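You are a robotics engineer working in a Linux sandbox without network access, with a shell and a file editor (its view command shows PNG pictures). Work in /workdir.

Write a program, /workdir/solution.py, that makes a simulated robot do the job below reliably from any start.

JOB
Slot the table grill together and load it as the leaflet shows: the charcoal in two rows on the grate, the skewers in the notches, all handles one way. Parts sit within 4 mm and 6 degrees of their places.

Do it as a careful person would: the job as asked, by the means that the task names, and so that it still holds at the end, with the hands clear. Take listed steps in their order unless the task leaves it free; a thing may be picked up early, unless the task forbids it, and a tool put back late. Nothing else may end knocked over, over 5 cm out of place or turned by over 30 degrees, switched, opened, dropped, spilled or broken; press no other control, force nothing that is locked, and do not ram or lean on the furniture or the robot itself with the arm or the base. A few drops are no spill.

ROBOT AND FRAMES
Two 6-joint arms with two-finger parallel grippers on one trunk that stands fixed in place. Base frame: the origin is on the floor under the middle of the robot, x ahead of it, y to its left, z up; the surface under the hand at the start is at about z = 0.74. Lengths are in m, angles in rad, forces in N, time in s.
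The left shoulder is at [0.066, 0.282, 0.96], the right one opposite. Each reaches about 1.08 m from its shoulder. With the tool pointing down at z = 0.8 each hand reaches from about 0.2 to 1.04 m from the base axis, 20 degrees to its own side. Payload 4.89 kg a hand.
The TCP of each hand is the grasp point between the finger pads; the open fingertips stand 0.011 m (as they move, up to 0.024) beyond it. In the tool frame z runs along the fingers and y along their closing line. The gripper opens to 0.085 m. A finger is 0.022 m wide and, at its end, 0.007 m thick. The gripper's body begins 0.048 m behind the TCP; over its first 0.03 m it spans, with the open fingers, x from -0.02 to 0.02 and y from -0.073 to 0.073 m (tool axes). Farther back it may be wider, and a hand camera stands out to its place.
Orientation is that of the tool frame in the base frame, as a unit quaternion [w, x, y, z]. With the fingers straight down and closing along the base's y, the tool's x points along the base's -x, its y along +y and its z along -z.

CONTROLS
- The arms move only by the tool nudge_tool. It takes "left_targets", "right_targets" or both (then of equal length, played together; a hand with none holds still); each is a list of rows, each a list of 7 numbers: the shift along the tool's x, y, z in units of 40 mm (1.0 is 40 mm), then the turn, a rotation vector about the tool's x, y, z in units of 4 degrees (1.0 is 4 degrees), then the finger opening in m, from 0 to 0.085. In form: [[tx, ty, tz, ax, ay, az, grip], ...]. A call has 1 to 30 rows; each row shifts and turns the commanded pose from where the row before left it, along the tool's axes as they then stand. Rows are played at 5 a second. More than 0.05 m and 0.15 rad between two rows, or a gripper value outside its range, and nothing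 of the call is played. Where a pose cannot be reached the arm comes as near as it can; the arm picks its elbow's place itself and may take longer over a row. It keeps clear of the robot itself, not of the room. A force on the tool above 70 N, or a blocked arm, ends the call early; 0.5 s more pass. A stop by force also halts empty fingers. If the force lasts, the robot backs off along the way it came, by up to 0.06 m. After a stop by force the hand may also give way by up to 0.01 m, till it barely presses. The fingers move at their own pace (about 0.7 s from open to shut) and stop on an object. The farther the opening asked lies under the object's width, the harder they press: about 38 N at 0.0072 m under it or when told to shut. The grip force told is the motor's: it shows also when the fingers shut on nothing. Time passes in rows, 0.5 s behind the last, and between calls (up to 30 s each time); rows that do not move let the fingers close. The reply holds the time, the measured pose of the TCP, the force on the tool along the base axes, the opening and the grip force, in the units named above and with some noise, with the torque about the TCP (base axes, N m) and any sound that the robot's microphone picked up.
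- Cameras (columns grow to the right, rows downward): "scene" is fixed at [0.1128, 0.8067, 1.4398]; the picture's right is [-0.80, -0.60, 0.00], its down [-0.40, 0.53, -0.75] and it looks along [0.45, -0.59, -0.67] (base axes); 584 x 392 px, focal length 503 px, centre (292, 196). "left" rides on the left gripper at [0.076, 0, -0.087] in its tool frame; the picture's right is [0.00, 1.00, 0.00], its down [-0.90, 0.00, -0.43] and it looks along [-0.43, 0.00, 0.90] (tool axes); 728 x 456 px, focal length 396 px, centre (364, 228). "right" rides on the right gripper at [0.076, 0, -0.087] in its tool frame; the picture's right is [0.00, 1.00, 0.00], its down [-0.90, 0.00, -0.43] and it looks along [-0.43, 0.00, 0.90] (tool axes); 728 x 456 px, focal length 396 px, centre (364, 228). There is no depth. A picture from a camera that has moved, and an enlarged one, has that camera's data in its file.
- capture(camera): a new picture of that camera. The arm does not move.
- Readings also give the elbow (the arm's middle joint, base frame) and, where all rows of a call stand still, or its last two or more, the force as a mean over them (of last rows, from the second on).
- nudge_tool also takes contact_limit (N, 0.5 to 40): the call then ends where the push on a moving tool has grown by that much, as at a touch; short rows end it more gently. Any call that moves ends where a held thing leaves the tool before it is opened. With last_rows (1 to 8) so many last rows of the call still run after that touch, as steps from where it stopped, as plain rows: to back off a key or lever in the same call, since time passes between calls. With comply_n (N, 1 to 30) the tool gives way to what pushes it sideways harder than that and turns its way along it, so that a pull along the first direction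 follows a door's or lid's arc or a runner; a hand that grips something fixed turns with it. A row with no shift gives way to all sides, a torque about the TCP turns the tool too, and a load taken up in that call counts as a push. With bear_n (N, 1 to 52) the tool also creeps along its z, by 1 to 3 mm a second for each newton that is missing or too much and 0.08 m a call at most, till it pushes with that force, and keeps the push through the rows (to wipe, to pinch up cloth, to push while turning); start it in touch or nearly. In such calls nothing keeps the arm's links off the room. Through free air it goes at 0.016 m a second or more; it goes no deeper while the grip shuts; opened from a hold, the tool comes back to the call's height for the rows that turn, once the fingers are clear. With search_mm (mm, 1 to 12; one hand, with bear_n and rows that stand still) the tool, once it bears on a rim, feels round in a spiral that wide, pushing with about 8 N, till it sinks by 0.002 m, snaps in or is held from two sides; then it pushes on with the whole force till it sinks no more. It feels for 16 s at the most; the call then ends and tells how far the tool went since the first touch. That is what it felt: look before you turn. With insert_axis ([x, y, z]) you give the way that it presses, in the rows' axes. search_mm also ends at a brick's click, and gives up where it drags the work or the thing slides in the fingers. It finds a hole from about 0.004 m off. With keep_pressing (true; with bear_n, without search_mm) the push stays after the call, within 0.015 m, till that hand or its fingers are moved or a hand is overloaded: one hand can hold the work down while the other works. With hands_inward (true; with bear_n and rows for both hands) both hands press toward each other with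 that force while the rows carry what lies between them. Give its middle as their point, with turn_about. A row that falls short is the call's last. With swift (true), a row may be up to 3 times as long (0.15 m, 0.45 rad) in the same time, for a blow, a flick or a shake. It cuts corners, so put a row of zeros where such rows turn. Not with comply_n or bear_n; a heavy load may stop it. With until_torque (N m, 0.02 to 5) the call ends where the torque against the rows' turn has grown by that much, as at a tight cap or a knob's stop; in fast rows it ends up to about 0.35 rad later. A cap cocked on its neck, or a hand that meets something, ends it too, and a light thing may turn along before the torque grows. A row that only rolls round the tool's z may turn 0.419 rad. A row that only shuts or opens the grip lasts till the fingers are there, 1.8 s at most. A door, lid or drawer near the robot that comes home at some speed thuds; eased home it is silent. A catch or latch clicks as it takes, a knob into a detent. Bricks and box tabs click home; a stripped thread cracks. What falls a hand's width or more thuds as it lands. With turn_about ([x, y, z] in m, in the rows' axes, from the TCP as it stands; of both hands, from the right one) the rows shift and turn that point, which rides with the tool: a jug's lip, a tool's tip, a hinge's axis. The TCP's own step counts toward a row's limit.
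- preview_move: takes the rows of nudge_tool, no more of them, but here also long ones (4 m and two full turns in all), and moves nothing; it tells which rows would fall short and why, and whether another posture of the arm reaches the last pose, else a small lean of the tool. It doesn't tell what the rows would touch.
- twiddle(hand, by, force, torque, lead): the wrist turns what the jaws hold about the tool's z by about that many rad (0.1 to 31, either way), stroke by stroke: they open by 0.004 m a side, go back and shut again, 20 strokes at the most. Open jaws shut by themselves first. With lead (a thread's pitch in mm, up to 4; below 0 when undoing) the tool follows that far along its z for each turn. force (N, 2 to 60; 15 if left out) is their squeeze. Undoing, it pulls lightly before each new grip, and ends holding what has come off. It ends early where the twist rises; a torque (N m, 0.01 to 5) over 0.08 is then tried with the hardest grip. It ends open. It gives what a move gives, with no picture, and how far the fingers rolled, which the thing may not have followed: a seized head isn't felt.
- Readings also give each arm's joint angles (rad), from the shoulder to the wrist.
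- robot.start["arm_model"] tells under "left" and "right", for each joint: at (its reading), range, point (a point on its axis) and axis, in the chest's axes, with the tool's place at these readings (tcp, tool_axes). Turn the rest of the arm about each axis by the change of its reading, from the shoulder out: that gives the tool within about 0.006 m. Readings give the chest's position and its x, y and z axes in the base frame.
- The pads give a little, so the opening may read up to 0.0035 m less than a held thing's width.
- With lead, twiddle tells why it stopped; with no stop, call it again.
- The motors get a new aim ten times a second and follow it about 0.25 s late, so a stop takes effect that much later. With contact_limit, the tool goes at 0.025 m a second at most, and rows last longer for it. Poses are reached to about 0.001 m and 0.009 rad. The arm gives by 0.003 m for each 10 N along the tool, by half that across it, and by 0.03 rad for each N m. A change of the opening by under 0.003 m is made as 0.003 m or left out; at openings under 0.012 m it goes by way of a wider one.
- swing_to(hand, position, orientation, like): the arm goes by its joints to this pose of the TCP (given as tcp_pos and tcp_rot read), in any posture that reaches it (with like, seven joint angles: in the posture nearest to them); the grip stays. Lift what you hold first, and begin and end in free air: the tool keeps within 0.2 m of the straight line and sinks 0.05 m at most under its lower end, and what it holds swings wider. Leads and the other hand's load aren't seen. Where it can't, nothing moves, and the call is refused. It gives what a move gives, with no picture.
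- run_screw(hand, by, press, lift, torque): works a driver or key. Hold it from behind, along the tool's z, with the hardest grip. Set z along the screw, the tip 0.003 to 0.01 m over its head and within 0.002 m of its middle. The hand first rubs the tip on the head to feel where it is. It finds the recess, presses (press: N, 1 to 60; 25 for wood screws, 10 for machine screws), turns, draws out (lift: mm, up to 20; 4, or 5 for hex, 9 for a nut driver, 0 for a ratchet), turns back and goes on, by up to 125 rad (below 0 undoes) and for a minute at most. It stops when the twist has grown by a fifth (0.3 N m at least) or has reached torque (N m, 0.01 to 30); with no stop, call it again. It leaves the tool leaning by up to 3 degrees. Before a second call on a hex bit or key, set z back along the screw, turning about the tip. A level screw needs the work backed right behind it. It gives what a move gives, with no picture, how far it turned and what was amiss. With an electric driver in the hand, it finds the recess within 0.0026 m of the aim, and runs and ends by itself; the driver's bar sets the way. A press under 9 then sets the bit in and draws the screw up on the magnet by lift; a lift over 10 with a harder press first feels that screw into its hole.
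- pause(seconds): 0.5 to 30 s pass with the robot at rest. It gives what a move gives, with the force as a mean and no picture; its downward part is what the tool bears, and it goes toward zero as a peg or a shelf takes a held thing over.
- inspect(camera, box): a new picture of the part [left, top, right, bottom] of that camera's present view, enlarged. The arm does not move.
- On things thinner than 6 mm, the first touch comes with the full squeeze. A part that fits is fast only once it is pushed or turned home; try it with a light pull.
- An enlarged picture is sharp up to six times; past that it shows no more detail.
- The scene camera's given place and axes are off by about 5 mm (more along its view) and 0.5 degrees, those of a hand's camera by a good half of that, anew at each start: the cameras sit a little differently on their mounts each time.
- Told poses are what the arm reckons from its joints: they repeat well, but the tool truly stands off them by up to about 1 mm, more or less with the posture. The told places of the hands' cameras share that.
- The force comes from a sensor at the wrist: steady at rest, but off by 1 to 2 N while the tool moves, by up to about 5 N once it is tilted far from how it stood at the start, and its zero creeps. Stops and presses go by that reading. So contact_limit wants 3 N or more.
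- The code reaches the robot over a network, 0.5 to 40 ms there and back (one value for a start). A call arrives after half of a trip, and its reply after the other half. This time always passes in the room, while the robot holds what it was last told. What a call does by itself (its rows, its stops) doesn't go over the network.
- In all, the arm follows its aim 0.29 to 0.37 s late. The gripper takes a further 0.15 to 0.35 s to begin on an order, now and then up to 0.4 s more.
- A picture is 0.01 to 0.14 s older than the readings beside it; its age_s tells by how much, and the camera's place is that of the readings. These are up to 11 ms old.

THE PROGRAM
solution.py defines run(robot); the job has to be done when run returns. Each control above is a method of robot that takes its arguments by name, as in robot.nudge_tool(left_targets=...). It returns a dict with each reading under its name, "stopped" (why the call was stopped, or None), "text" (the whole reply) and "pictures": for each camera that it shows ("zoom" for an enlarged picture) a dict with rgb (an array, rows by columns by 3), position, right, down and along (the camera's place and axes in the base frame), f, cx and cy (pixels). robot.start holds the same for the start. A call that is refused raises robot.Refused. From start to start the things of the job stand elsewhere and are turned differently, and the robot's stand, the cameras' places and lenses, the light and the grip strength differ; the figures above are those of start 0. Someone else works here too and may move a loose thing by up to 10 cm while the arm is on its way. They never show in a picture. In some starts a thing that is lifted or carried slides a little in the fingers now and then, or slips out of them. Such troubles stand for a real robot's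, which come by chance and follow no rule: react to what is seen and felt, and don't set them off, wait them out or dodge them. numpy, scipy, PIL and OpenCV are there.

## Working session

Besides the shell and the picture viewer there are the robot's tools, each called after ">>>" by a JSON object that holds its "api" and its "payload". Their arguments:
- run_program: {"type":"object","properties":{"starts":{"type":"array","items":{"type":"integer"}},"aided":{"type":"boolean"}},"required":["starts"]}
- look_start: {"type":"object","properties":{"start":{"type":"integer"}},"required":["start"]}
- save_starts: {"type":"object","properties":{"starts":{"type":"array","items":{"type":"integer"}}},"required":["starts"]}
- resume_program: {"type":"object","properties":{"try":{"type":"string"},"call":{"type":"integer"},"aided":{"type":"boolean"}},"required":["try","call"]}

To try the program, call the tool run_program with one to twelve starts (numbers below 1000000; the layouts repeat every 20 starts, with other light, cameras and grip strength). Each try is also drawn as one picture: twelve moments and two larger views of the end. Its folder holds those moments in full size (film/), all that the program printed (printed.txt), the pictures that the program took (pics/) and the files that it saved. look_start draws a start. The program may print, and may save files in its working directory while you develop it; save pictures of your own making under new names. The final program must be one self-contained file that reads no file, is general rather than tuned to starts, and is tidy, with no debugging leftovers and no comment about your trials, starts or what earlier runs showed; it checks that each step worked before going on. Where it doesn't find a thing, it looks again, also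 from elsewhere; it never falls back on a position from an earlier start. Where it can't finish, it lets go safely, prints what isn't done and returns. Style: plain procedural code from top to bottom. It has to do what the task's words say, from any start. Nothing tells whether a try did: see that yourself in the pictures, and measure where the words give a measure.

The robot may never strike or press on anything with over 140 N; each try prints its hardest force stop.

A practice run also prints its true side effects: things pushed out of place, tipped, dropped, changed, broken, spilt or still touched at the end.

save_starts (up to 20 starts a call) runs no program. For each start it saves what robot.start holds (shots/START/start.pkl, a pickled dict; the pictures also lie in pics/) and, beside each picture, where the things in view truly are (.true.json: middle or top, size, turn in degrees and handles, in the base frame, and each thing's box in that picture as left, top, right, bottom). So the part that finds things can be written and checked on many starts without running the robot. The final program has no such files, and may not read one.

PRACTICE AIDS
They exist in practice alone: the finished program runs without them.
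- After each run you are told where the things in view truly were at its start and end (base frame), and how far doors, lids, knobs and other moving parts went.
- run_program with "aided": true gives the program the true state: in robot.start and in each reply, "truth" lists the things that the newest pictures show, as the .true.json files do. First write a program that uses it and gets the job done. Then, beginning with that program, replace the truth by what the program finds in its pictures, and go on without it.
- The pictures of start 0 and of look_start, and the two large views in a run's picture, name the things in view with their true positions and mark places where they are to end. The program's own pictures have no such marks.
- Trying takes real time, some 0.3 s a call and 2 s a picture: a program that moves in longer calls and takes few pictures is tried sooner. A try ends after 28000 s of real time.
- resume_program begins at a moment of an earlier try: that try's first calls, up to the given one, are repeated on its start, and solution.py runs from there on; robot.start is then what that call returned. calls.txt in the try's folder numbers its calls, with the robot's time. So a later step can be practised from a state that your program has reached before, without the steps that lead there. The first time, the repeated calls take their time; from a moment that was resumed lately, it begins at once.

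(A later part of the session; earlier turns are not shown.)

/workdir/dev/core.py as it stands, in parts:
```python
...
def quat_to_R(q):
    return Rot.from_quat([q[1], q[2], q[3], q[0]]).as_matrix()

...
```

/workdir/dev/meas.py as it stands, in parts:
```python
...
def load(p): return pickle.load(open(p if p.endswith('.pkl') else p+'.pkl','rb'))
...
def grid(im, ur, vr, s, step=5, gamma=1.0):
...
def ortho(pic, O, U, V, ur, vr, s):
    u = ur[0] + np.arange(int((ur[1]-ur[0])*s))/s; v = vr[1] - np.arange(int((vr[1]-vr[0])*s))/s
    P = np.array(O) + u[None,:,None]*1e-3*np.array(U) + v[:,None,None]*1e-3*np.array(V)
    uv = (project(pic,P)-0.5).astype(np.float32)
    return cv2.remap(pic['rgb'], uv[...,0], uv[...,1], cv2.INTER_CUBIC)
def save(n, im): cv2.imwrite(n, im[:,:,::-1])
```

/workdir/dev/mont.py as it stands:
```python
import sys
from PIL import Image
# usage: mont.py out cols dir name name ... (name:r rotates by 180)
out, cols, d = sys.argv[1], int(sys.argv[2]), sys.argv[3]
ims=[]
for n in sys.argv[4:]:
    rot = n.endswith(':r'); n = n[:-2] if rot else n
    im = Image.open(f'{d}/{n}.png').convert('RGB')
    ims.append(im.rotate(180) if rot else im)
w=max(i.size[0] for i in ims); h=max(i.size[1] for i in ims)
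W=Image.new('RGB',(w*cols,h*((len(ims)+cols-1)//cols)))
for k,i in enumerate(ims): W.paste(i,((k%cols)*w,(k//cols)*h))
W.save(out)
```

>>> {"api": "run_program", "payload": {"starts": [9,0,7], "aided": true}}

```text
start 9: the program ran to its end; ended at 88 s after 61 calls; force stops 0; side effects: none; picture: runs/005_start9/film.png
truly, at the start (base frame, m): grill base middle [0.61, -0.017, 0.753], turned -92.0 degrees; green end plate middle [0.648, 0.285, 0.794], turned -90.0 degrees; notched side plate middle [0.716, 0.285, 0.789], turned -90.0 degrees; green end plate middle [0.614, 0.285, 0.794], turned -90.0 degrees; notched side plate middle [0.682, 0.285, 0.789], turned -90.0 degrees; ash pan middle [0.547, 0.285, 0.758], turned -90.0 degrees; fire grate middle [0.444, 0.285, 0.771], turned -90.0 degrees; charcoal cube middle [0.376, -0.129, 0.752], turned -161.0 degrees; charcoal cube middle [0.424, 0.008, 0.756], turned -88.0 degrees; charcoal cube middle [0.424, -0.048, 0.756], turned -92.0 degrees; charcoal cube middle [0.373, -0.035, 0.752], turned -70.0 degrees; charcoal cube middle [0.736, 0.001, 0.752], turned 38.0 degrees; charcoal cube middle [0.474, 0.008, 0.756], turned -93.0 degrees; charcoal cube middle [0.474, -0.048, 0.756], turned -86.0 degrees; charcoal cube middle [0.388, -0.182, 0.752], turned 180.0 degrees; beef skewer middle [0.562, -0.219, 0.76], turned -89.0 degrees
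truly, at the end (base frame, m): grill base middle [0.61, -0.017, 0.753], turned -92.0 degrees; green end plate middle [0.648, 0.285, 0.794], turned -90.0 degrees; notched side plate middle [0.716, 0.285, 0.789], turned -90.0 degrees; green end plate middle [0.614, 0.285, 0.794], turned -90.0 degrees; notched side plate middle [0.682, 0.285, 0.789], turned -90.0 degrees; ash pan middle [0.547, 0.285, 0.758], turned -90.0 degrees; fire grate middle [0.444, 0.285, 0.771], turned -90.0 degrees; charcoal cube middle [0.376, -0.129, 0.752], turned -161.0 degrees; charcoal cube middle [0.424, 0.008, 0.756], turned -88.0 degrees; charcoal cube middle [0.424, -0.048, 0.756], turned -92.0 degrees; charcoal cube middle [0.373, -0.035, 0.752], turned -70.0 degrees; charcoal cube middle [0.736, 0.001, 0.752], turned 38.0 degrees; charcoal cube middle [0.474, 0.008, 0.756], turned -93.0 degrees; charcoal cube middle [0.474, -0.048, 0.756], turned -86.0 degrees; charcoal cube middle [0.388, -0.182, 0.752], turned 180.0 degrees; beef skewer middle [0.562, -0.219, 0.76], turned -89.0 degrees
left 0 None [-0.0062  0.0295 -0.0084] [0.353, 1.065, 0.0, 0.052, 0.764, 1.445, 0.328]
left 1 None [ 0.0072  0.0288 -0.0086] [0.358, 0.892, 0.0, 0.883, 1.422, 1.443, 0.333]
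left 2 None [ 0.004   0.0292 -0.0174] [0.515, 0.391, 0.0, 1.752, 2.349, 1.681, 0.503]
left 3 None [ 0.0027  0.0295 -0.0128] [0.632, 0.838, 0.0, 0.845, 1.41, 1.908, -0.7]
left 4 None [ 0.0028  0.029  -0.0146] [0.243, 0.3, 0.0, 1.808, 2.279, 1.354, -1.147]
left 5 None [ 0.0019  0.0292 -0.0161] [0.466, 0.433, 0.0, 1.525, 2.011, 1.599, 0.466]
left 6 None [ 0.0028  0.029  -0.0135] [0.168, 0.375, 0.0, 1.702, 2.145, 1.133, 1.562]
left 7 None [ 0.0018  0.0288 -0.0139] [0.483, 0.496, 0.0, 1.429, 1.991, 1.592, 1.878]
right 0 None [-0.0078 -0.0236 -0.0019] [0.314, 1.063, 0.0, 0.037, 0.696, 1.442, 0.29]
right 1 None [-0.0036 -0.0234 -0.0022] [0.323, 0.853, 0.0, 0.937, 1.386, 1.438, 0.297]
right 2 None [-0.0047 -0.0235 -0.0052] [0.471, 0.332, 0.0, 1.784, 2.283, 1.655, 0.466]
right 3 None [-0.005  -0.0239 -0.0033] [0.6, 0.787, 0.0, 0.908, 1.386, 1.892, -0.74]
right 4 None [-0.0049 -0.0234 -0.0043] [0.194, 0.257, 0.0, 1.819, 2.19, 1.339, -1.194]
right 5 None [-0.0052 -0.0238 -0.0045] [0.422, 0.387, 0.0, 1.546, 1.943, 1.576, 0.424]
right 6 None [-0.0054 -0.0234 -0.0037] [0.119, 0.34, 0.0, 1.705, 2.044, 1.126, 1.508]
right 7 None [-0.0057 -0.0234 -0.0038] [0.443, 0.452, 0.0, 1.454, 1.929, 1.573, 1.84]

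start 0: the program ran to its end; ended at 88 s after 61 calls; force stops 0; side effects: none; picture: runs/005_start0/film.png
truly, at the start (base frame, m): grill base middle [0.601, 0.127, 0.753], turned -87.0 degrees; green end plate middle [0.64, 0.44, 0.794], turned -91.0 degrees; notched side plate middle [0.708, 0.439, 0.789], turned -91.0 degrees; green end plate middle [0.606, 0.441, 0.794], turned -91.0 degrees; notched side plate middle [0.674, 0.439, 0.789], turned -91.0 degrees; ash pan middle [0.539, 0.442, 0.758], turned -91.0 degrees; fire grate middle [0.436, 0.444, 0.771], turned -91.0 degrees; charcoal cube middle [0.451, 0.267, 0.752], turned -69.0 degrees; charcoal cube middle [0.424, 0.158, 0.756], turned -88.0 degrees; charcoal cube middle [0.424, 0.102, 0.756], turned -92.0 degrees; charcoal cube middle [0.382, -0.124, 0.752], turned 117.0 degrees; charcoal cube middle [0.373, 0.215, 0.752], turned -129.0 degrees; charcoal cube middle [0.474, 0.158, 0.756], turned -93.0 degrees; charcoal cube middle [0.474, 0.102, 0.756], turned -86.0 degrees; charcoal cube middle [0.371, 0.047, 0.752], turned 161.0 degrees; beef skewer middle [0.588, -0.063, 0.76], turned -93.0 degrees
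truly, at the end (base frame, m): grill base middle [0.601, 0.127, 0.753], turned -87.0 degrees; green end plate middle [0.64, 0.44, 0.794], turned -91.0 degrees; notched side plate middle [0.708, 0.439, 0.789], turned -91.0 degrees; green end plate middle [0.606, 0.441, 0.794], turned -91.0 degrees; notched side plate middle [0.674, 0.439, 0.789], turned -91.0 degrees; ash pan middle [0.539, 0.442, 0.758], turned -91.0 degrees; fire grate middle [0.436, 0.444, 0.771], turned -91.0 degrees; charcoal cube middle [0.451, 0.267, 0.752], turned -69.0 degrees; charcoal cube middle [0.424, 0.158, 0.756], turned -88.0 degrees; charcoal cube middle [0.424, 0.102, 0.756], turned -92.0 degrees; charcoal cube middle [0.382, -0.124, 0.752], turned 117.0 degrees; charcoal cube middle [0.373, 0.215, 0.752], turned -129.0 degrees; charcoal cube middle [0.474, 0.158, 0.756], turned -93.0 degrees; charcoal cube middle [0.474, 0.102, 0.756], turned -86.0 degrees; charcoal cube middle [0.371, 0.047, 0.752], turned 161.0 degrees; beef skewer middle [0.588, -0.063, 0.76], turned -93.0 degrees
left 0 None [ 0.0002 -0.0003 -0.0003] [0.211, 0.812, 0.0, 0.513, 0.892, 1.485, 0.19]
left 1 None [0.0001 0.0003 0.0003] [0.216, 0.75, 0.0, 1.114, 1.429, 1.482, 0.195]
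left 2 None [-0.0005  0.0005 -0.0006] [0.325, 0.213, 0.0, 1.925, 2.295, 1.623, 0.319]
left 3 None [0.     0.0004 0.0001] [0.504, 0.63, 0.0, 1.173, 1.508, 1.916, -0.841]
left 4 None [0.0002 0.0002 0.0002] [0.033, 0.18, 0.0, 1.885, 2.117, 1.325, -1.361]
left 5 None [ 0.0004  0.0002 -0.0006] [0.288, 0.281, 0.0, 1.676, 1.944, 1.569, 0.286]
left 6 None [ 0.0008  0.0002 -0.0005] [-0.03, 0.283, 0.0, 1.745, 1.927, 1.136, 1.339]
left 7 None [-0.0001  0.0001 -0.0002] [0.314, 0.344, 0.0, 1.593, 1.934, 1.56, 1.712]
right 0 None [-0.0256 -0.0883 -0.0073] [0.424, 1.065, 0.0, 0.049, 0.782, 1.424, 0.396]
right 1 None [-0.0099 -0.0885 -0.0084] [0.428, 0.895, 0.0, 0.876, 1.44, 1.422, 0.4]
right 2 None [-0.0135 -0.0886 -0.0172] [0.613, 0.422, 0.0, 1.705, 2.334, 1.709, 0.599]
right 3 None [-0.016  -0.0886 -0.0124] [0.703, 0.902, 0.0, 0.719, 1.326, 1.894, -0.627]
right 4 None [-0.0154 -0.0881 -0.0153] [0.347, 0.307, 0.0, 1.813, 2.323, 1.379, -1.035]
right 5 None [-0.0168 -0.0888 -0.0161] [0.557, 0.456, 0.0, 1.492, 2.009, 1.609, 0.553]
right 6 None [-0.0159 -0.0883 -0.0129] [0.26, 0.37, 0.0, 1.721, 2.21, 1.145, 1.669]
right 7 None [-0.0165 -0.088  -0.014 ] [0.571, 0.524, 0.0, 1.386, 1.981, 1.602, 1.965]

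start 7: the program ran to its end; ended at 88 s after 61 calls; force stops 0; side effects: none; picture: runs/005_start7/film.png
truly, at the start (base frame, m): grill base middle [0.722, -0.021, 0.753], turned -98.0 degrees; green end plate middle [0.748, 0.285, 0.794], turned -90.0 degrees; notched side plate middle [0.816, 0.285, 0.789], turned -90.0 degrees; green end plate middle [0.714, 0.285, 0.794], turned -90.0 degrees; notched side plate middle [0.782, 0.285, 0.789], turned -90.0 degrees; ash pan middle [0.647, 0.285, 0.758], turned -90.0 degrees; fire grate middle [0.544, 0.285, 0.771], turned -90.0 degrees; charcoal cube middle [0.488, -0.259, 0.752], turned -71.0 degrees; charcoal cube middle [0.524, 0.008, 0.756], turned -88.0 degrees; charcoal cube middle [0.524, -0.048, 0.756], turned -92.0 degrees; charcoal cube middle [0.571, 0.076, 0.756], turned 84.0 degrees; charcoal cube middle [0.567, -0.09, 0.756], turned 115.0 degrees; charcoal cube middle [0.574, 0.008, 0.756], turned -93.0 degrees; charcoal cube middle [0.574, -0.048, 0.756], turned -86.0 degrees; charcoal cube middle [0.478, -0.019, 0.752], turned 161.0 degrees; beef skewer middle [0.666, -0.215, 0.76], turned -90.0 degrees
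truly, at the end (base frame, m): grill base middle [0.722, -0.021, 0.753], turned -98.0 degrees; green end plate middle [0.748, 0.285, 0.794], turned -90.0 degrees; notched side plate middle [0.816, 0.285, 0.789], turned -90.0 degrees; green end plate middle [0.714, 0.285, 0.794], turned -90.0 degrees; notched side plate middle [0.782, 0.285, 0.789], turned -90.0 degrees; ash pan middle [0.647, 0.285, 0.758], turned -90.0 degrees; fire grate middle [0.544, 0.285, 0.771], turned -90.0 degrees; charcoal cube middle [0.488, -0.259, 0.752], turned -71.0 degrees; charcoal cube middle [0.524, 0.008, 0.756], turned -88.0 degrees; charcoal cube middle [0.524, -0.048, 0.756], turned -92.0 degrees; charcoal cube middle [0.571, 0.076, 0.756], turned 84.0 degrees; charcoal cube middle [0.567, -0.09, 0.756], turned 115.0 degrees; charcoal cube middle [0.574, 0.008, 0.756], turned -93.0 degrees; charcoal cube middle [0.574, -0.048, 0.756], turned -86.0 degrees; charcoal cube middle [0.478, -0.019, 0.752], turned 161.0 degrees; beef skewer middle [0.666, -0.215, 0.76], turned -90.0 degrees
left 0 None [-0.0854  0.0651 -0.0085] [0.307, 1.08, 0.0, 0.019, 0.801, 1.477, 0.293]
left 1 None [-0.06    0.0651 -0.0103] [0.307, 0.925, 0.0, 0.824, 1.447, 1.478, 0.293]
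left 2 None [-0.065   0.065  -0.0258] [0.447, 0.422, 0.0, 1.763, 2.456, 1.7, 0.428]
left 3 None [-0.0686  0.0653 -0.0178] [0.581, 0.834, 0.0, 0.88, 1.501, 1.958, -0.742]
left 4 None [-0.0679  0.0649 -0.0206] [0.178, 0.34, 0.0, 1.791, 2.347, 1.354, -1.213]
left 5 None [-0.0696  0.0652 -0.0231] [0.403, 0.449, 0.0, 1.541, 2.101, 1.614, 0.4]
left 6 None [-0.0691  0.065  -0.0179] [0.11, 0.417, 0.0, 1.662, 2.176, 1.141, 1.494]
left 7 None [-0.07    0.0648 -0.0201] [0.424, 0.511, 0.0, 1.44, 2.072, 1.611, 1.813]
right 0 None [-0.0574 -0.1088 -0.0086] [0.195, 1.079, 0.0, 0.019, 0.757, 1.504, 0.18]
right 1 None [-0.0387 -0.1089 -0.0099] [0.195, 0.902, 0.0, 0.864, 1.424, 1.504, 0.182]
right 2 None [-0.0427 -0.1087 -0.0211] [0.288, 0.363, 0.0, 1.824, 2.438, 1.644, 0.278]
right 3 None [-0.0457 -0.1088 -0.0149] [0.466, 0.742, 0.0, 1.04, 1.588, 1.963, -0.873]
right 4 None [-0.0451 -0.1093 -0.0174] [0.023, 0.325, 0.0, 1.78, 2.255, 1.321, -1.365]
right 5 None [-0.0465 -0.109  -0.0192] [0.26, 0.403, 0.0, 1.588, 2.077, 1.593, 0.257]
right 6 None [-0.0455 -0.1095 -0.0159] [-0.033, 0.421, 0.0, 1.623, 2.039, 1.129, 1.34]
right 7 None [-0.0462 -0.1086 -0.0172] [0.286, 0.464, 0.0, 1.492, 2.049, 1.587, 1.679]
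```

```bash
cd /workdir; ls runs
```

```text
002_start9
003_start9
004_start9
005_start0
005_start7
005_start9
```

```bash
cd /workdir; python3 dev/mont.py tmp/a.png 2 runs/005_start0 left_f0 left_f1 left_g25 left_g0 gripz_0_25:r gripz_90_85:r gripz_90_25:r gripz_90_0:r
```

```text
(no output)
```

View /workdir/tmp/a.png

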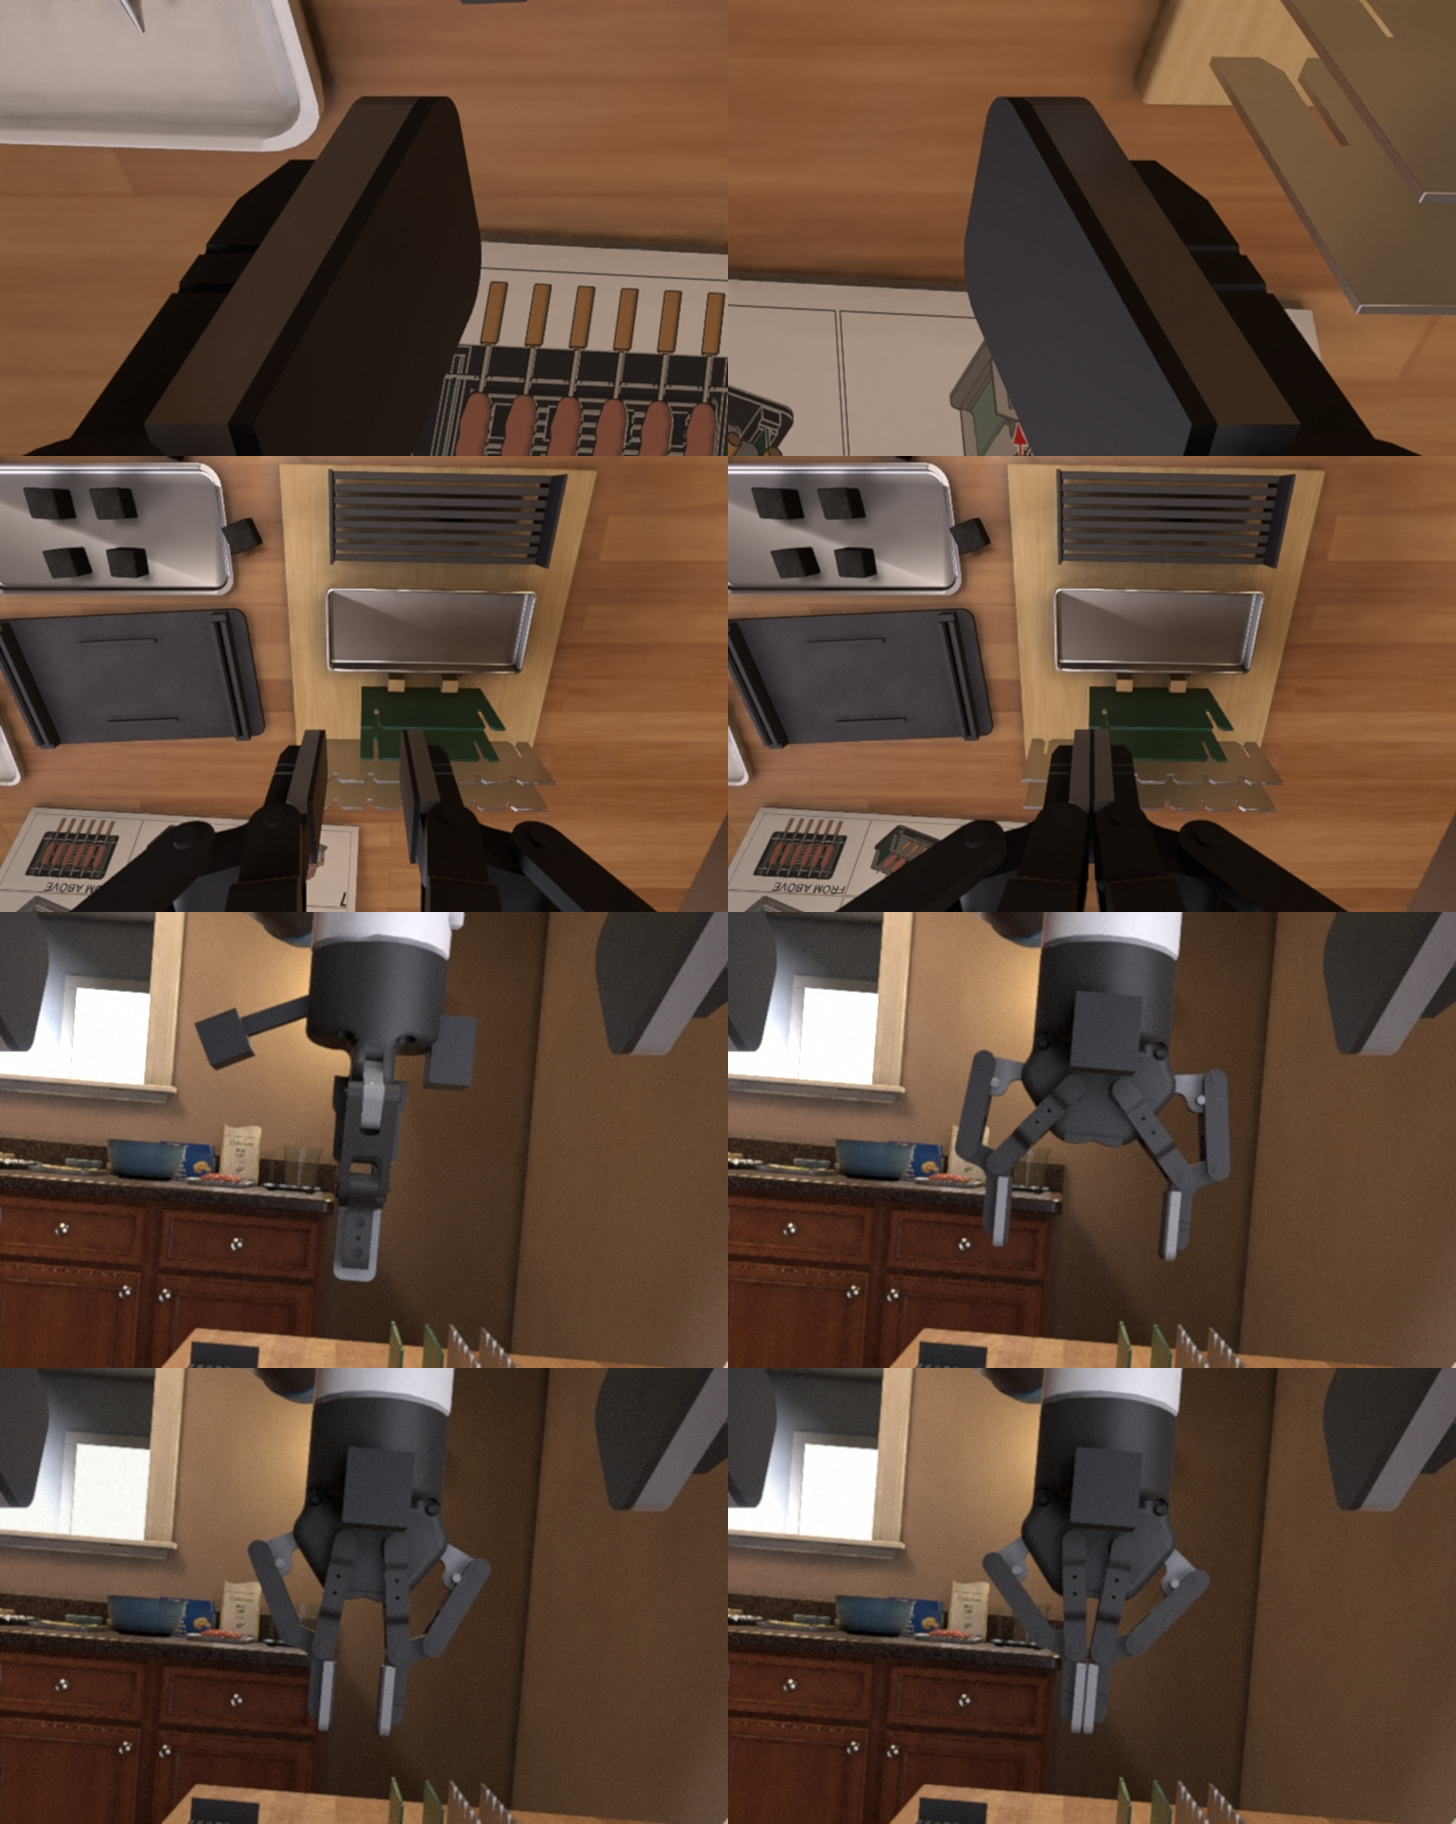

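```bash
cd /workdir; cat > tmp/t.py <<'EOF'
import sys; sys.path.insert(0,'dev')
from core import *
for k in range(20):
    s=pickle.load(open(f'shots/{k}/start.pkl','rb')); o=[]
    for h in ('left','right'):
        p=s['pictures'][h]; R=quat_to_R(s[h+'_tcp_rot']); t=np.array(s[h+'_tcp_pos'])
        C=np.stack([p['right'],p['down'],p['along']],1)
        off=R.T@(p['position']-t); A=R.T@C
        g=p['rgb'].astype(float).max(2)
        o.append('%s %s f%.0f %s'%(np.round(off*1000,1),np.round(A[:,2],3),p['f'],p['rgb'].shape[:2]))
    print(k,*o, s['pictures']['scene']['f'])
EOF
python3 tmp/t.py; python3 -c "
from PIL import Image
W=Image.new('RGB',(364*5,228*4))
for k in range(20): W.paste(Image.open(f'shots/{k}/pics/000_{\"left\" if k%2 else \"right\"}.png').resize((364,228),Image.LANCZOS),((k%5)*364,(k//5)*228))
W.save('tmp/a.png')"
```

```text
0 [ 75.2  -0.4 -87.3] [-0.43  -0.     0.903] f396 (456, 728) [ 76.3  -0.2 -85.4] [-0.429 -0.001  0.903] f396 (456, 728) 502.6
1 [ 75.   -0.6 -87.2] [-0.43  -0.     0.903] f396 (456, 728) [ 76.4   0.  -85.4] [-0.431 -0.     0.902] f396 (456, 728) 533.1
2 [ 75.2  -0.3 -87.7] [-0.429 -0.     0.903] f396 (456, 728) [ 76.6  -0.4 -85.2] [-0.43   0.     0.903] f396 (456, 728) 538.5
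3 [ 75.3  -0.7 -87.6] [-0.43  -0.003  0.903] f396 (456, 728) [ 76.6  -0.5 -85.4] [-0.43  -0.002  0.903] f396 (456, 728) 538.5
4 [ 75.3  -0.5 -87.5] [-0.43   0.001  0.903] f396 (456, 728) [ 76.5  -0.3 -85.4] [-0.429  0.001  0.903] f396 (456, 728) 518.1
5 [ 75.1  -0.5 -87.5] [-0.429  0.001  0.903] f396 (456, 728) [ 76.6   0.  -85. ] [-0.431  0.001  0.902] f396 (456, 728) 538.5
6 [ 75.3  -0.9 -87.3] [-0.429  0.     0.903] f396 (456, 728) [ 76.4  -0.3 -85. ] [-0.43   0.     0.903] f396 (456, 728) 538.5
7 [ 75.3  -0.7 -87.3] [-0.429 -0.     0.903] f396 (456, 728) [ 76.4  -0.4 -85.6] [-0.429  0.001  0.903] f396 (456, 728) 537.9
8 [ 75.3  -0.6 -87.5] [-0.431  0.     0.902] f396 (456, 728) [ 76.3  -0.2 -85.3] [-0.43  -0.001  0.903] f396 (456, 728) 538.5
9 [ 75.1  -0.5 -87.6] [-0.43   0.001  0.903] f396 (456, 728) [ 76.5  -0.5 -85.1] [-0.431  0.002  0.902] f396 (456, 728) 499.3
10 [ 75.2  -0.6 -87.2] [-0.431  0.     0.902] f396 (456, 728) [ 76.6  -0.5 -85.2] [-0.431  0.001  0.902] f396 (456, 728) 518.1
11 [ 75.1  -0.6 -87.3] [-0.428 -0.     0.904] f396 (456, 728) [ 76.6  -0.2 -85.2] [-0.429 -0.     0.903] f396 (456, 728) 538.5
12 [ 75.5  -0.6 -87.3] [-0.431 -0.     0.902] f396 (456, 728) [ 76.4  -0.5 -85. ] [-0.431  0.     0.902] f396 (456, 728) 510.9
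13 [ 75.2  -0.5 -87.4] [-0.43   0.     0.903] f396 (456, 728) [ 76.3  -0.  -85.3] [-0.429  0.     0.903] f396 (456, 728) 458.8
14 [ 75.2  -0.6 -87.3] [-0.431 -0.     0.902] f396 (456, 728) [ 76.5  -0.5 -85.1] [-0.431 -0.     0.902] f396 (456, 728) 538.5
15 [ 75.5  -0.5 -87.3] [-0.431  0.     0.902] f396 (456, 728) [ 76.7  -0.3 -85.1] [-0.431  0.     0.902] f396 (456, 728) 538.5
16 [ 75.4  -0.6 -87.6] [-0.431 -0.002  0.902] f396 (456, 728) [ 76.5   0.  -85.1] [-0.432 -0.003  0.902] f396 (456, 728) 535.8
17 [ 75.5  -0.8 -87.3] [-0.431  0.     0.902] f396 (456, 728) [ 76.4  -0.5 -85.3] [-0.43   0.001  0.903] f396 (456, 728) 538.5
18 [ 75.3  -0.6 -87.3] [-0.431 -0.001  0.902] f396 (456, 728) [ 76.5  -0.4 -85.6] [-0.431 -0.     0.902] f396 (456, 728) 538.5
19 [ 75.6  -0.6 -87.4] [-0.431 -0.001  0.902] f396 (456, 728) [ 76.4  -0.3 -85.2] [-0.431 -0.002  0.902] f396 (456, 728) 475.0
```

View /workdir/tmp/a.png

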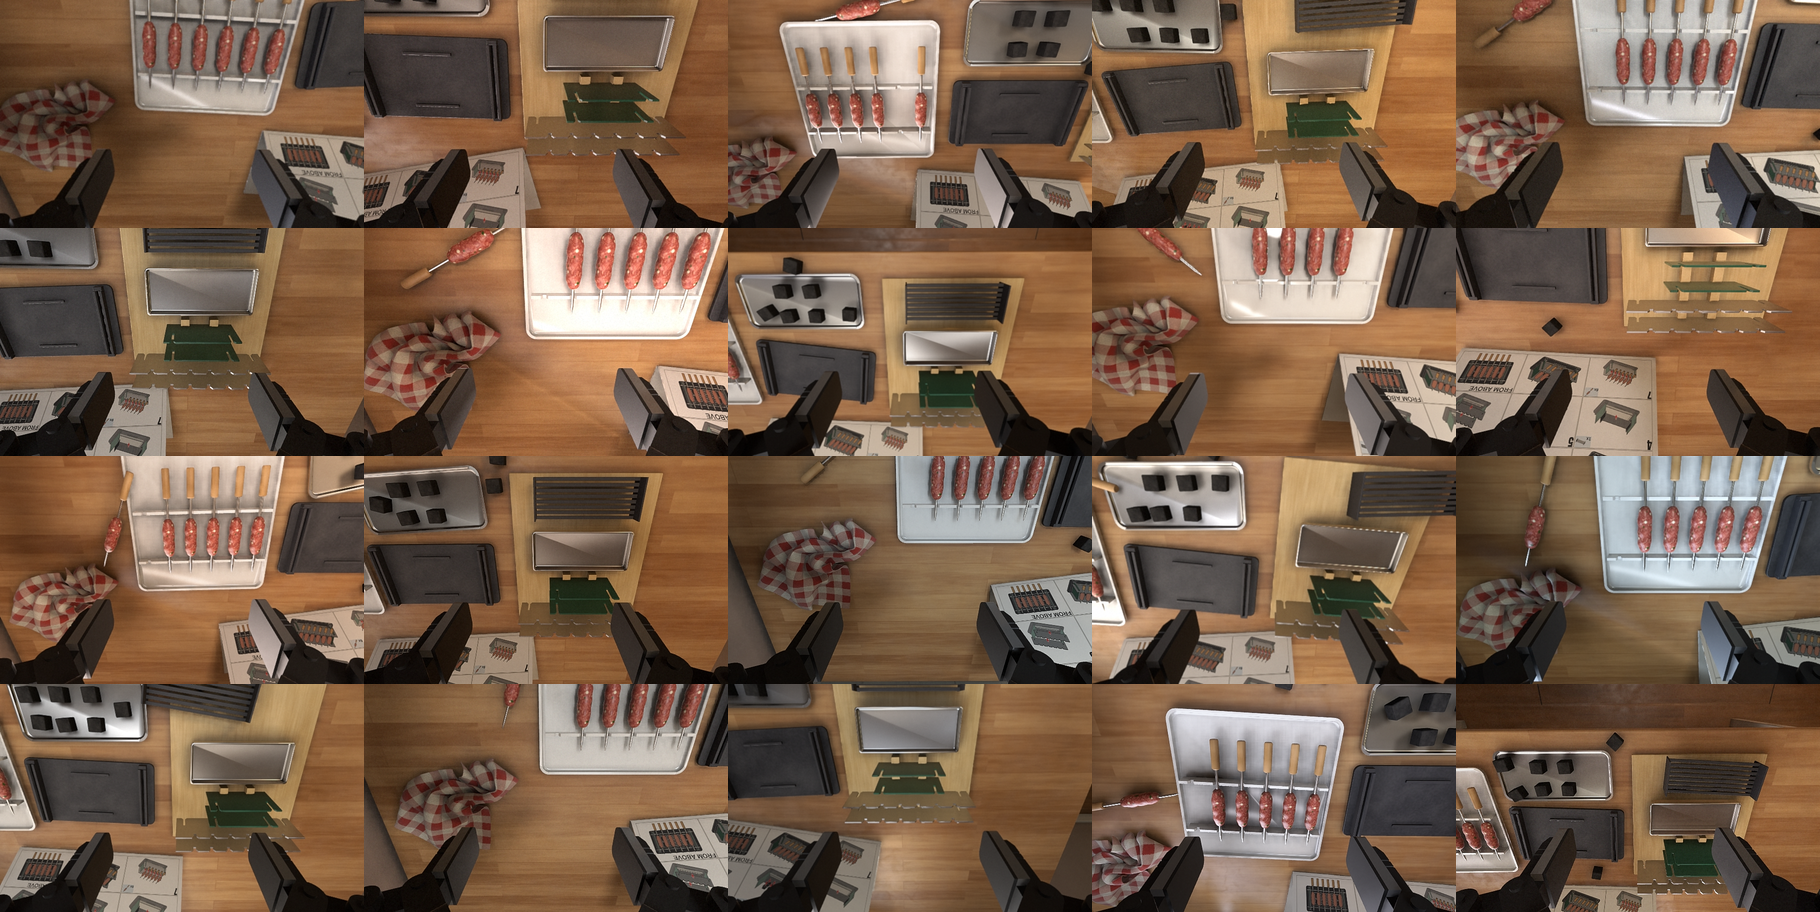

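```bash
cd /workdir; mkdir -p src; cat > src/10_geometry.py <<'EOF'


# ---------------------------------------------------------------- poses

def pose(position=(0, 0, 0), turn=(0, 0, 0)):
    """4 x 4 pose from a position and a rotation vector."""
    matrix = np.eye(4)
    matrix[:3, :3] = cv2.Rodrigues(np.array(turn, float))[0]
    matrix[:3, 3] = position
    return matrix


def upright(x, y, z, yaw=0.0):
    return pose((x, y, z), (0, 0, yaw))


def inverse(matrix):
    return np.linalg.inv(matrix)


def carry(matrix, points):
    return np.asarray(points, float) @ matrix[:3, :3].T + matrix[:3, 3]


def shifted(matrix, shift):
    """The pose moved along the base axes."""
    return pose(shift) @ matrix


def turn_of(matrix):
    return Rotation.from_matrix(matrix[:3, :3]).as_rotvec()


def yaw_of(matrix):
    """Heading of a part or of the tool, read from its y axis."""
    return math.atan2(-matrix[0, 1], matrix[1, 1])


def wrap(angle, period=2 * math.pi):
    return (angle + period / 2) % period - period / 2


def unit(vectors):
    vectors = np.asarray(vectors, float)
    return vectors / (np.linalg.norm(vectors, axis=-1, keepdims=True) + 1e-12)


def gap_between(first, second):
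    """Distance and angle between two poses."""
    step = inverse(first) @ second
    return np.linalg.norm(step[:3, 3]), np.linalg.norm(turn_of(step))


def tool_down(x, y, z, yaw=0.0, lean=0.0):
    """Tool pose with the fingers down; a lean tips them toward the heading."""
    return upright(x, y, z, yaw) @ pose(turn=(0, math.pi - lean, 0))
EOF
cat > dev/vis0.py <<'EOF'
import math, numpy as np, cv2, pickle
from scipy.spatial.transform import Rotation
from scipy import ndimage
exec(open('/workdir/src/10_geometry.py').read())
MM=1e-3
CAMERA_TILT=0.4447
MOUNT=pose((0.076,0,-0.087),(0,-CAMERA_TILT,0))@pose(turn=(0,0,math.pi/2))
def loadpic(path,hand):
    p=pickle.load(open(path+'.pkl','rb'))
    C=np.eye(4); C[:3,:3]=Rotation.from_matrix(np.stack([p['right'],p['down'],p['along']],1)).as_matrix(); C[:3,3]=p['position']
    told={'left':(75.3,-0.6,-87.4),'right':(76.5,-0.3,-85.3)}[hand]
    M=MOUNT.copy(); M[:3,3]=np.array(told)*MM
    return dict(rgb=p['rgb'].astype(np.float32),f=p['f'],centre=np.array([p['cx'],p['cy']])-0.5,tool=C@inverse(M),hand=hand,reading=p['reading'],told=M)
def project(pic,cam,P):
    q=carry(inverse(cam),P); return q[...,:2]/q[...,2:]*pic['f']+pic['centre'], q[...,2]
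def mkshape(edges,step=4.0):
    P,T,N1,N2,RAD=[],[],[],[],[]
    for a,b,n1,n2,rad in edges:
        a,b=np.array(a,float),np.array(b,float); n=max(1,int(round(np.linalg.norm(b-a)/step)))
        for t in (np.arange(n)+0.5)/n:
            P.append((a+(b-a)*t)*MM); T.append(unit(b-a)); N1.append(n1); N2.append(n2); RAD.append(rad*MM)
    return dict(P=np.array(P),T=np.array(T),n1=np.array(N1,float),n2=np.array(N2,float),rad=np.array(RAD))
def outline(shape,X,cam):
    eye=carry(inverse(X),cam[:3,3]); view=unit(eye-shape['P'])
    side=unit(np.cross(shape['T'],view)); side*=np.sign(((shape['n1']+shape['n2'])*side).sum(1))[:,None]
    sil=((shape['n1']*view).sum(1)>0)!=((shape['n2']*view).sum(1)>0)
    return carry(X,shape['P']+side*shape['rad'][:,None]), side@X[:3,:3].T, sil
def search(pic,uv,n,reach,sig=0.8):
    s=np.arange(-reach-3,reach+3.01,0.5); t=np.stack([-n[:,1],n[:,0]],1)
    g=pic.setdefault('grey',pic['rgb']@np.array([.5,.35,.15],np.float32))
    prof=0
    for k in (-2,-1,0,1,2):
        q=(uv[:,None]+s[None,:,None]*n[:,None]+k*t[:,None]).astype(np.float32)
        prof=prof+cv2.remap(g,q[...,0],q[...,1],cv2.INTER_CUBIC,borderMode=cv2.BORDER_REPLICATE)/5
    d=ndimage.gaussian_filter1d(prof,sig*2,axis=1,order=1)*2
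    peak=(d>=np.roll(d,1,1))&(d>np.roll(d,-1,1))&(abs(s)<=reach)
    sc=np.where(peak,d*np.exp(-0.5*(s/reach)**2),0); i=sc.argmax(1).clip(1,len(s)-2); r=np.arange(len(i))
    a,b,c=d[r,i-1],d[r,i],d[r,i+1]
    return s[i]+0.25*(a-c)/(a-2*b+c-1e-9), np.where(sc[r,i]>0,b,0)
def fit(build,x,sigma,reaches=(12,6,3,2,2),mask=None):
    x=np.array(x,float); x0=x.copy(); sigma=np.array(sigma,float)
    for reach in reaches:
        M=[]
        for shape,X,pic,cam in build(x):
            P,out,ok=outline(shape,X,cam); uv,z=project(pic,cam,P)
            t=unit(project(pic,cam,P+1e-3*shape['T']@X[:3,:3].T)[0]-uv); n=np.stack([-t[:,1],t[:,0]],1)
            n*=np.sign(((project(pic,cam,P+1e-3*out)[0]-uv)*n).sum(1))[:,None]
            ok&=(uv[:,0]>4)&(uv[:,0]<724)&(uv[:,1]>4)&(uv[:,1]<452)
            if mask: ok&=mask(shape,pic,uv)
            off,st=search(pic,uv,n,reach*(pic['f']/396)**.7); ok&=st>2
            M.append((ok,uv+off[:,None]*n,n,np.minimum(st/12,1)))
        def res(x):
            return np.concatenate([((project(pic,cam,outline(shape,X,cam)[0])[0]-q)*n).sum(1)[ok]*396/pic['f'] for (shape,X,pic,cam),(ok,q,n,w) in zip(build(x),M)])
        W=np.concatenate([w[ok] for ok,q,n,w in M])
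        for it in range(4):
            r=res(x); J=np.stack([(res(x+1e-5*e)-r)/1e-5 for e in np.eye(len(x))],1)
            w=W/(1+(r/(0.2*reach))**2)**2/0.5**2
            H=J.T@(J*w[:,None])+np.diag(sigma**-2.); x-=np.linalg.solve(H,J.T@(w*r)+(x-x0)/sigma**2)
    return x,res(x),M,np.sqrt(np.diag(np.linalg.inv(H)))
EOF
cat > tmp/t.py <<'EOF'
exec(open('dev/vis0.py').read())
def base_shape(h,r,dw=0):
    E=[]
    for s in (1,-1):
        E.append(((s*(75+dw-r),-100,h-r),(s*(75+dw-r),100,h-r),(s,0,0),(0,0,1),r))
        E.append(((-58,s*(135+dw-r),h-r),(58,s*(135+dw-r),h-r),(0,s,0),(0,0,1),r))
    return mkshape(E,3)
def mask(shape,pic,uv): return (uv[:,1]<272)|(abs(uv[:,0]-364)<105)
for st,B in ((9,(0.61,-0.017,-2)),(0,(0.601,0.127,3)),(7,(0.722,-0.021,-8))):
  for hand in ('left','right'):
    pics=[loadpic(f'runs/005_start{st}/{hand}_{i}',hand) for i in range(8)]
    sh=base_shape(8,2)
    def build(x,pics=pics):
        s=dict(sh); s['rad']=sh['rad']+x[10]
        X=upright(x[0],x[1],0.74+x[9],x[2]); return [(s,X,p,p['tool']@p['told']@pose(x[3:6],x[6:9])) for p in pics]
    x,r,M,sd=fit(build,[B[0],B[1],np.radians(B[2])]+[0]*8,[.01,.01,.05]+[.004]*3+[.01]*3+[.005,.001],mask=mask)
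    print(st,hand,'base',np.round([x[0]*1e3,x[1]*1e3,np.degrees(x[2])],2),'mount',np.round(x[3:6]*1e3,2),np.round(np.degrees(x[6:9]),2),'dz,dr',np.round(x[9:]*1e3,2),'med',np.round(np.median(abs(r)),2),len(r))
    i=0;o=[]
    for m in M: n=m[0].sum(); o.append(np.round(np.median(abs(r[i:i+n])),2)); i+=n
    print('    ',*o,'sd',np.round(sd*1e3,2))
EOF
python3 tmp/t.py
```

```text
9 left base [610.   -17.05  -1.68] mount [-0.15  1.38 -1.54] [ 0.1   0.04 -0.23] dz,dr [1.59 0.11] med 0.15 1412
     0.12 0.24 0.14 0.1 0.24 0.08 0.1 0.48 sd [0.05 0.05 1.44 0.15 0.12 0.17 0.33 0.47 1.4  0.1  0.05]
9 right base [610.67 -16.96  -1.41] mount [-1.22 -4.16 -3.24] [ 0.13 -0.03 -0.48] dz,dr [1.99 0.15] med 0.12 1418
     0.12 0.1 0.12 0.12 0.48 0.08 0.06 0.18 sd [0.03 0.03 1.25 0.15 0.12 0.15 0.32 0.48 1.19 0.1  0.04]
0 left base [600.17 126.13   3.07] mount [-0.93 -2.73 -4.61] [ 0.3   0.31 -0.24] dz,dr [1.39 0.24] med 0.12 1475
     0.12 0.14 0.07 0.1 0.14 0.1 0.17 0.08 sd [0.02 0.03 1.31 0.15 0.13 0.15 0.34 0.47 1.27 0.1  0.04]
0 right base [600.95 126.65   2.8 ] mount [-1.05 -1.36  0.23] [-0.16  0.24 -0.26] dz,dr [1.6  0.02] med 0.11 1213
     0.19 0.1 0.09 0.09 0.16 0.15 0.07 0.08 sd [0.09 0.05 1.16 0.18 0.12 0.22 0.32 0.59 1.02 0.1  0.06]
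7 left base [721.86 -20.82  -8.03] mount [ 2.34  0.08 -4.77] [-0.01 -0.13  0.63] dz,dr [0.73 0.5 ] med 0.09 1012
     0.08 0.07 0.06 0.08 0.07 0.1 0.13 0.12 sd [0.06 0.07 1.14 0.15 0.12 0.23 0.33 0.42 1.06 0.12 0.08]
7 right base [729.53 -20.98 -11.36] mount [-3.51  3.82 -2.63] [ 0.38 -0.74  3.58] dz,dr [2.4  2.89] med 0.14 945
     0.14 0.08 0.19 0.09 1.02 0.35 0.08 0.13 sd [0.17 0.17 1.89 0.15 0.29 0.76 0.56 0.44 1.87 0.19 0.18]
```

```bash
cd /workdir; cat > tmp/t.py <<'EOF'
exec(open('dev/vis0.py').read())
def base_shape(h,r,dw=0):
    E=[]
    for s in (1,-1):
        E.append(((s*(75+dw-r),-100,h-r),(s*(75+dw-r),100,h-r),(s,0,0),(0,0,1),r))
        E.append(((-58,s*(135+dw-r),h-r),(58,s*(135+dw-r),h-r),(0,s,0),(0,0,1),r))
    return mkshape(E,3)
def mask(shape,pic,uv): return (uv[:,1]<272)|(abs(uv[:,0]-364)<105)
ims=[]
for st,B in ((0,(0.601,0.127,3)),):
  for hand in ('left',):
    pics=[loadpic(f'runs/005_start{st}/{hand}_{i}',hand) for i in range(8)]
    sh=base_shape(10,2)
    def build(x,pics=pics):
        s=dict(sh); s['rad']=sh['rad']+x[10]
        X=upright(x[0],x[1],0.74+x[9],x[2]); return [(s,X,p,p['tool']@p['told']@pose(x[3:6],x[6:9])) for p in pics]
    x,r,M,sd=fit(build,[B[0],B[1],np.radians(B[2])]+[0]*8,[.01,.01,.05]+[.004]*3+[.01]*3+[.005,.001],mask=mask)
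    print(st,hand,'base',np.round([x[0]*1e3,x[1]*1e3,np.degrees(x[2])],2),'mount',np.round(x[3:6]*1e3,2),np.round(np.degrees(x[6:9]),2),'dz,dr',np.round(x[9:]*1e3,2),'med',np.round(np.median(abs(r)),2),len(r))
    i=0
    for p,(ok,q,n,w) in zip(pics,M):
        im=p['rgb'].astype(np.uint8).copy(); k=ok.sum()
        for a,b,c in zip(q[ok],n[ok],r[i:i+k]): cv2.line(im,tuple(np.round(a).astype(int)),tuple(np.round(a-b*np.clip(c,-1,1)*30).astype(int)),(0,255,0),1)
        i+=k; ims.append(im)
cv2.imwrite('tmp/a.png',np.vstack([np.hstack([ims[1],ims[2]]),np.hstack([ims[3],ims[4]]),np.hstack([ims[6],ims[7]])])[:,:,::-1])
EOF
python3 tmp/t.py
```

```text
0 left base [600.17 126.13   3.07] mount [-0.93 -2.73 -4.61] [ 0.3   0.31 -0.24] dz,dr [-0.61  0.24] med 0.12 1475
```

View /workdir/tmp/a.png

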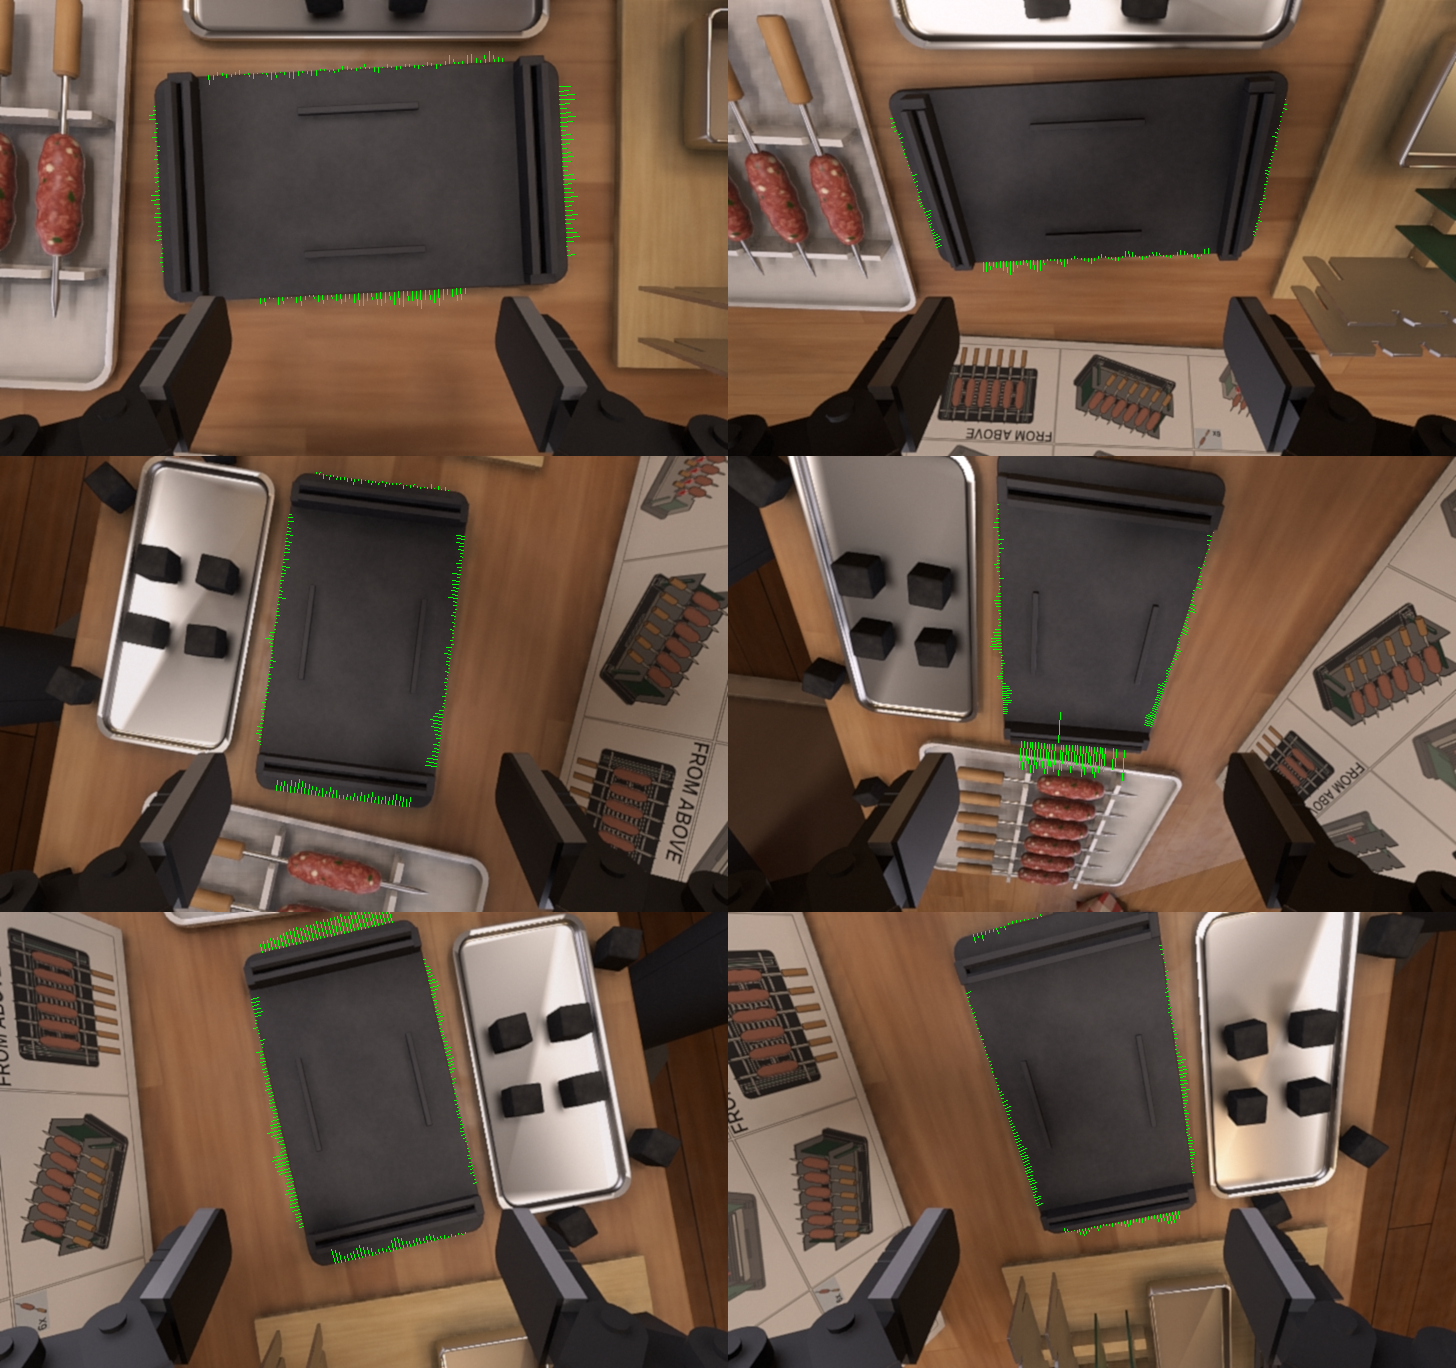

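```bash
cd /workdir; cat >> dev/meas.py <<'EOF'
def corrected(path, hand, d, r):
    from scipy.spatial.transform import Rotation as Ro
    p=load(path); C=np.stack([p['right'],p['down'],p['along']],1)
    p['position']=p['position']+C@np.array(d)*1e-3; C=C@Ro.from_rotvec(np.radians(r)).as_matrix()
    p['right'],p['down'],p['along']=C.T; return p
def panel(p,O,U,V,ur,vr,s,step=5,gamma=0.7): return grid(ortho(p,O,U,V,ur,vr,s),ur,vr,s,step,gamma)
def sheet(rows):
    rows=[np.hstack([np.pad(i,((0,max(j.shape[0] for j in r)-i.shape[0]),(0,4),(0,0))) for i in r]) for r in rows]
    w=max(r.shape[1] for r in rows); return np.vstack([np.pad(r,((0,4),(0,w-r.shape[1]),(0,0))) for r in rows])
EOF
cat > tmp/t.py <<'EOF'
import sys; sys.path.insert(0,'dev')
from meas import *
L=lambda n: corrected('runs/004_start9/'+n,'left',[-0.15,1.38,-1.54],[0.1,0.04,-0.23])
a=np.radians(-1.55); X=np.array([np.cos(a),np.sin(a),0]); Y=np.array([-np.sin(a),np.cos(a),0]); Z=np.array([0,0,1.]); B=np.array([0.61,-0.017,0.74])
r1=[panel(L('plates_front_a'),[0.6125,0.285,0.752],[0,1,0],Z,(30,70),(35,90),10),
    panel(L('plates_front_b'),[0.6805,0.285,0.752],[0,1,0],Z,(75,135),(-3,80),7),
    panel(L('base_top_l_a'),B+0.026*Z,Y,X,(98,128),(-78,-52),14),panel(L('base_top_l_b'),B+0.026*Z,Y,X,(98,128),(52,78),14)]
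r2=[panel(L('base_obl_a'),B-0.0735*X,Y,Z,(95,140),(-3,35),12),panel(L('base_obl_a'),B-0.066*X,Y,Z,(98,128),(5,35),12),panel(L('base_top_l'),B+0.014*Z,Y,X,(10,50),(-60,-35),12),panel(L('base_obl_b'),B-0.048*X,Y,Z,(25,50),(0,25),12)]
save('tmp/a.png',sheet([r1,r2]))
EOF
python3 tmp/t.py
```

```text
(no output)
```

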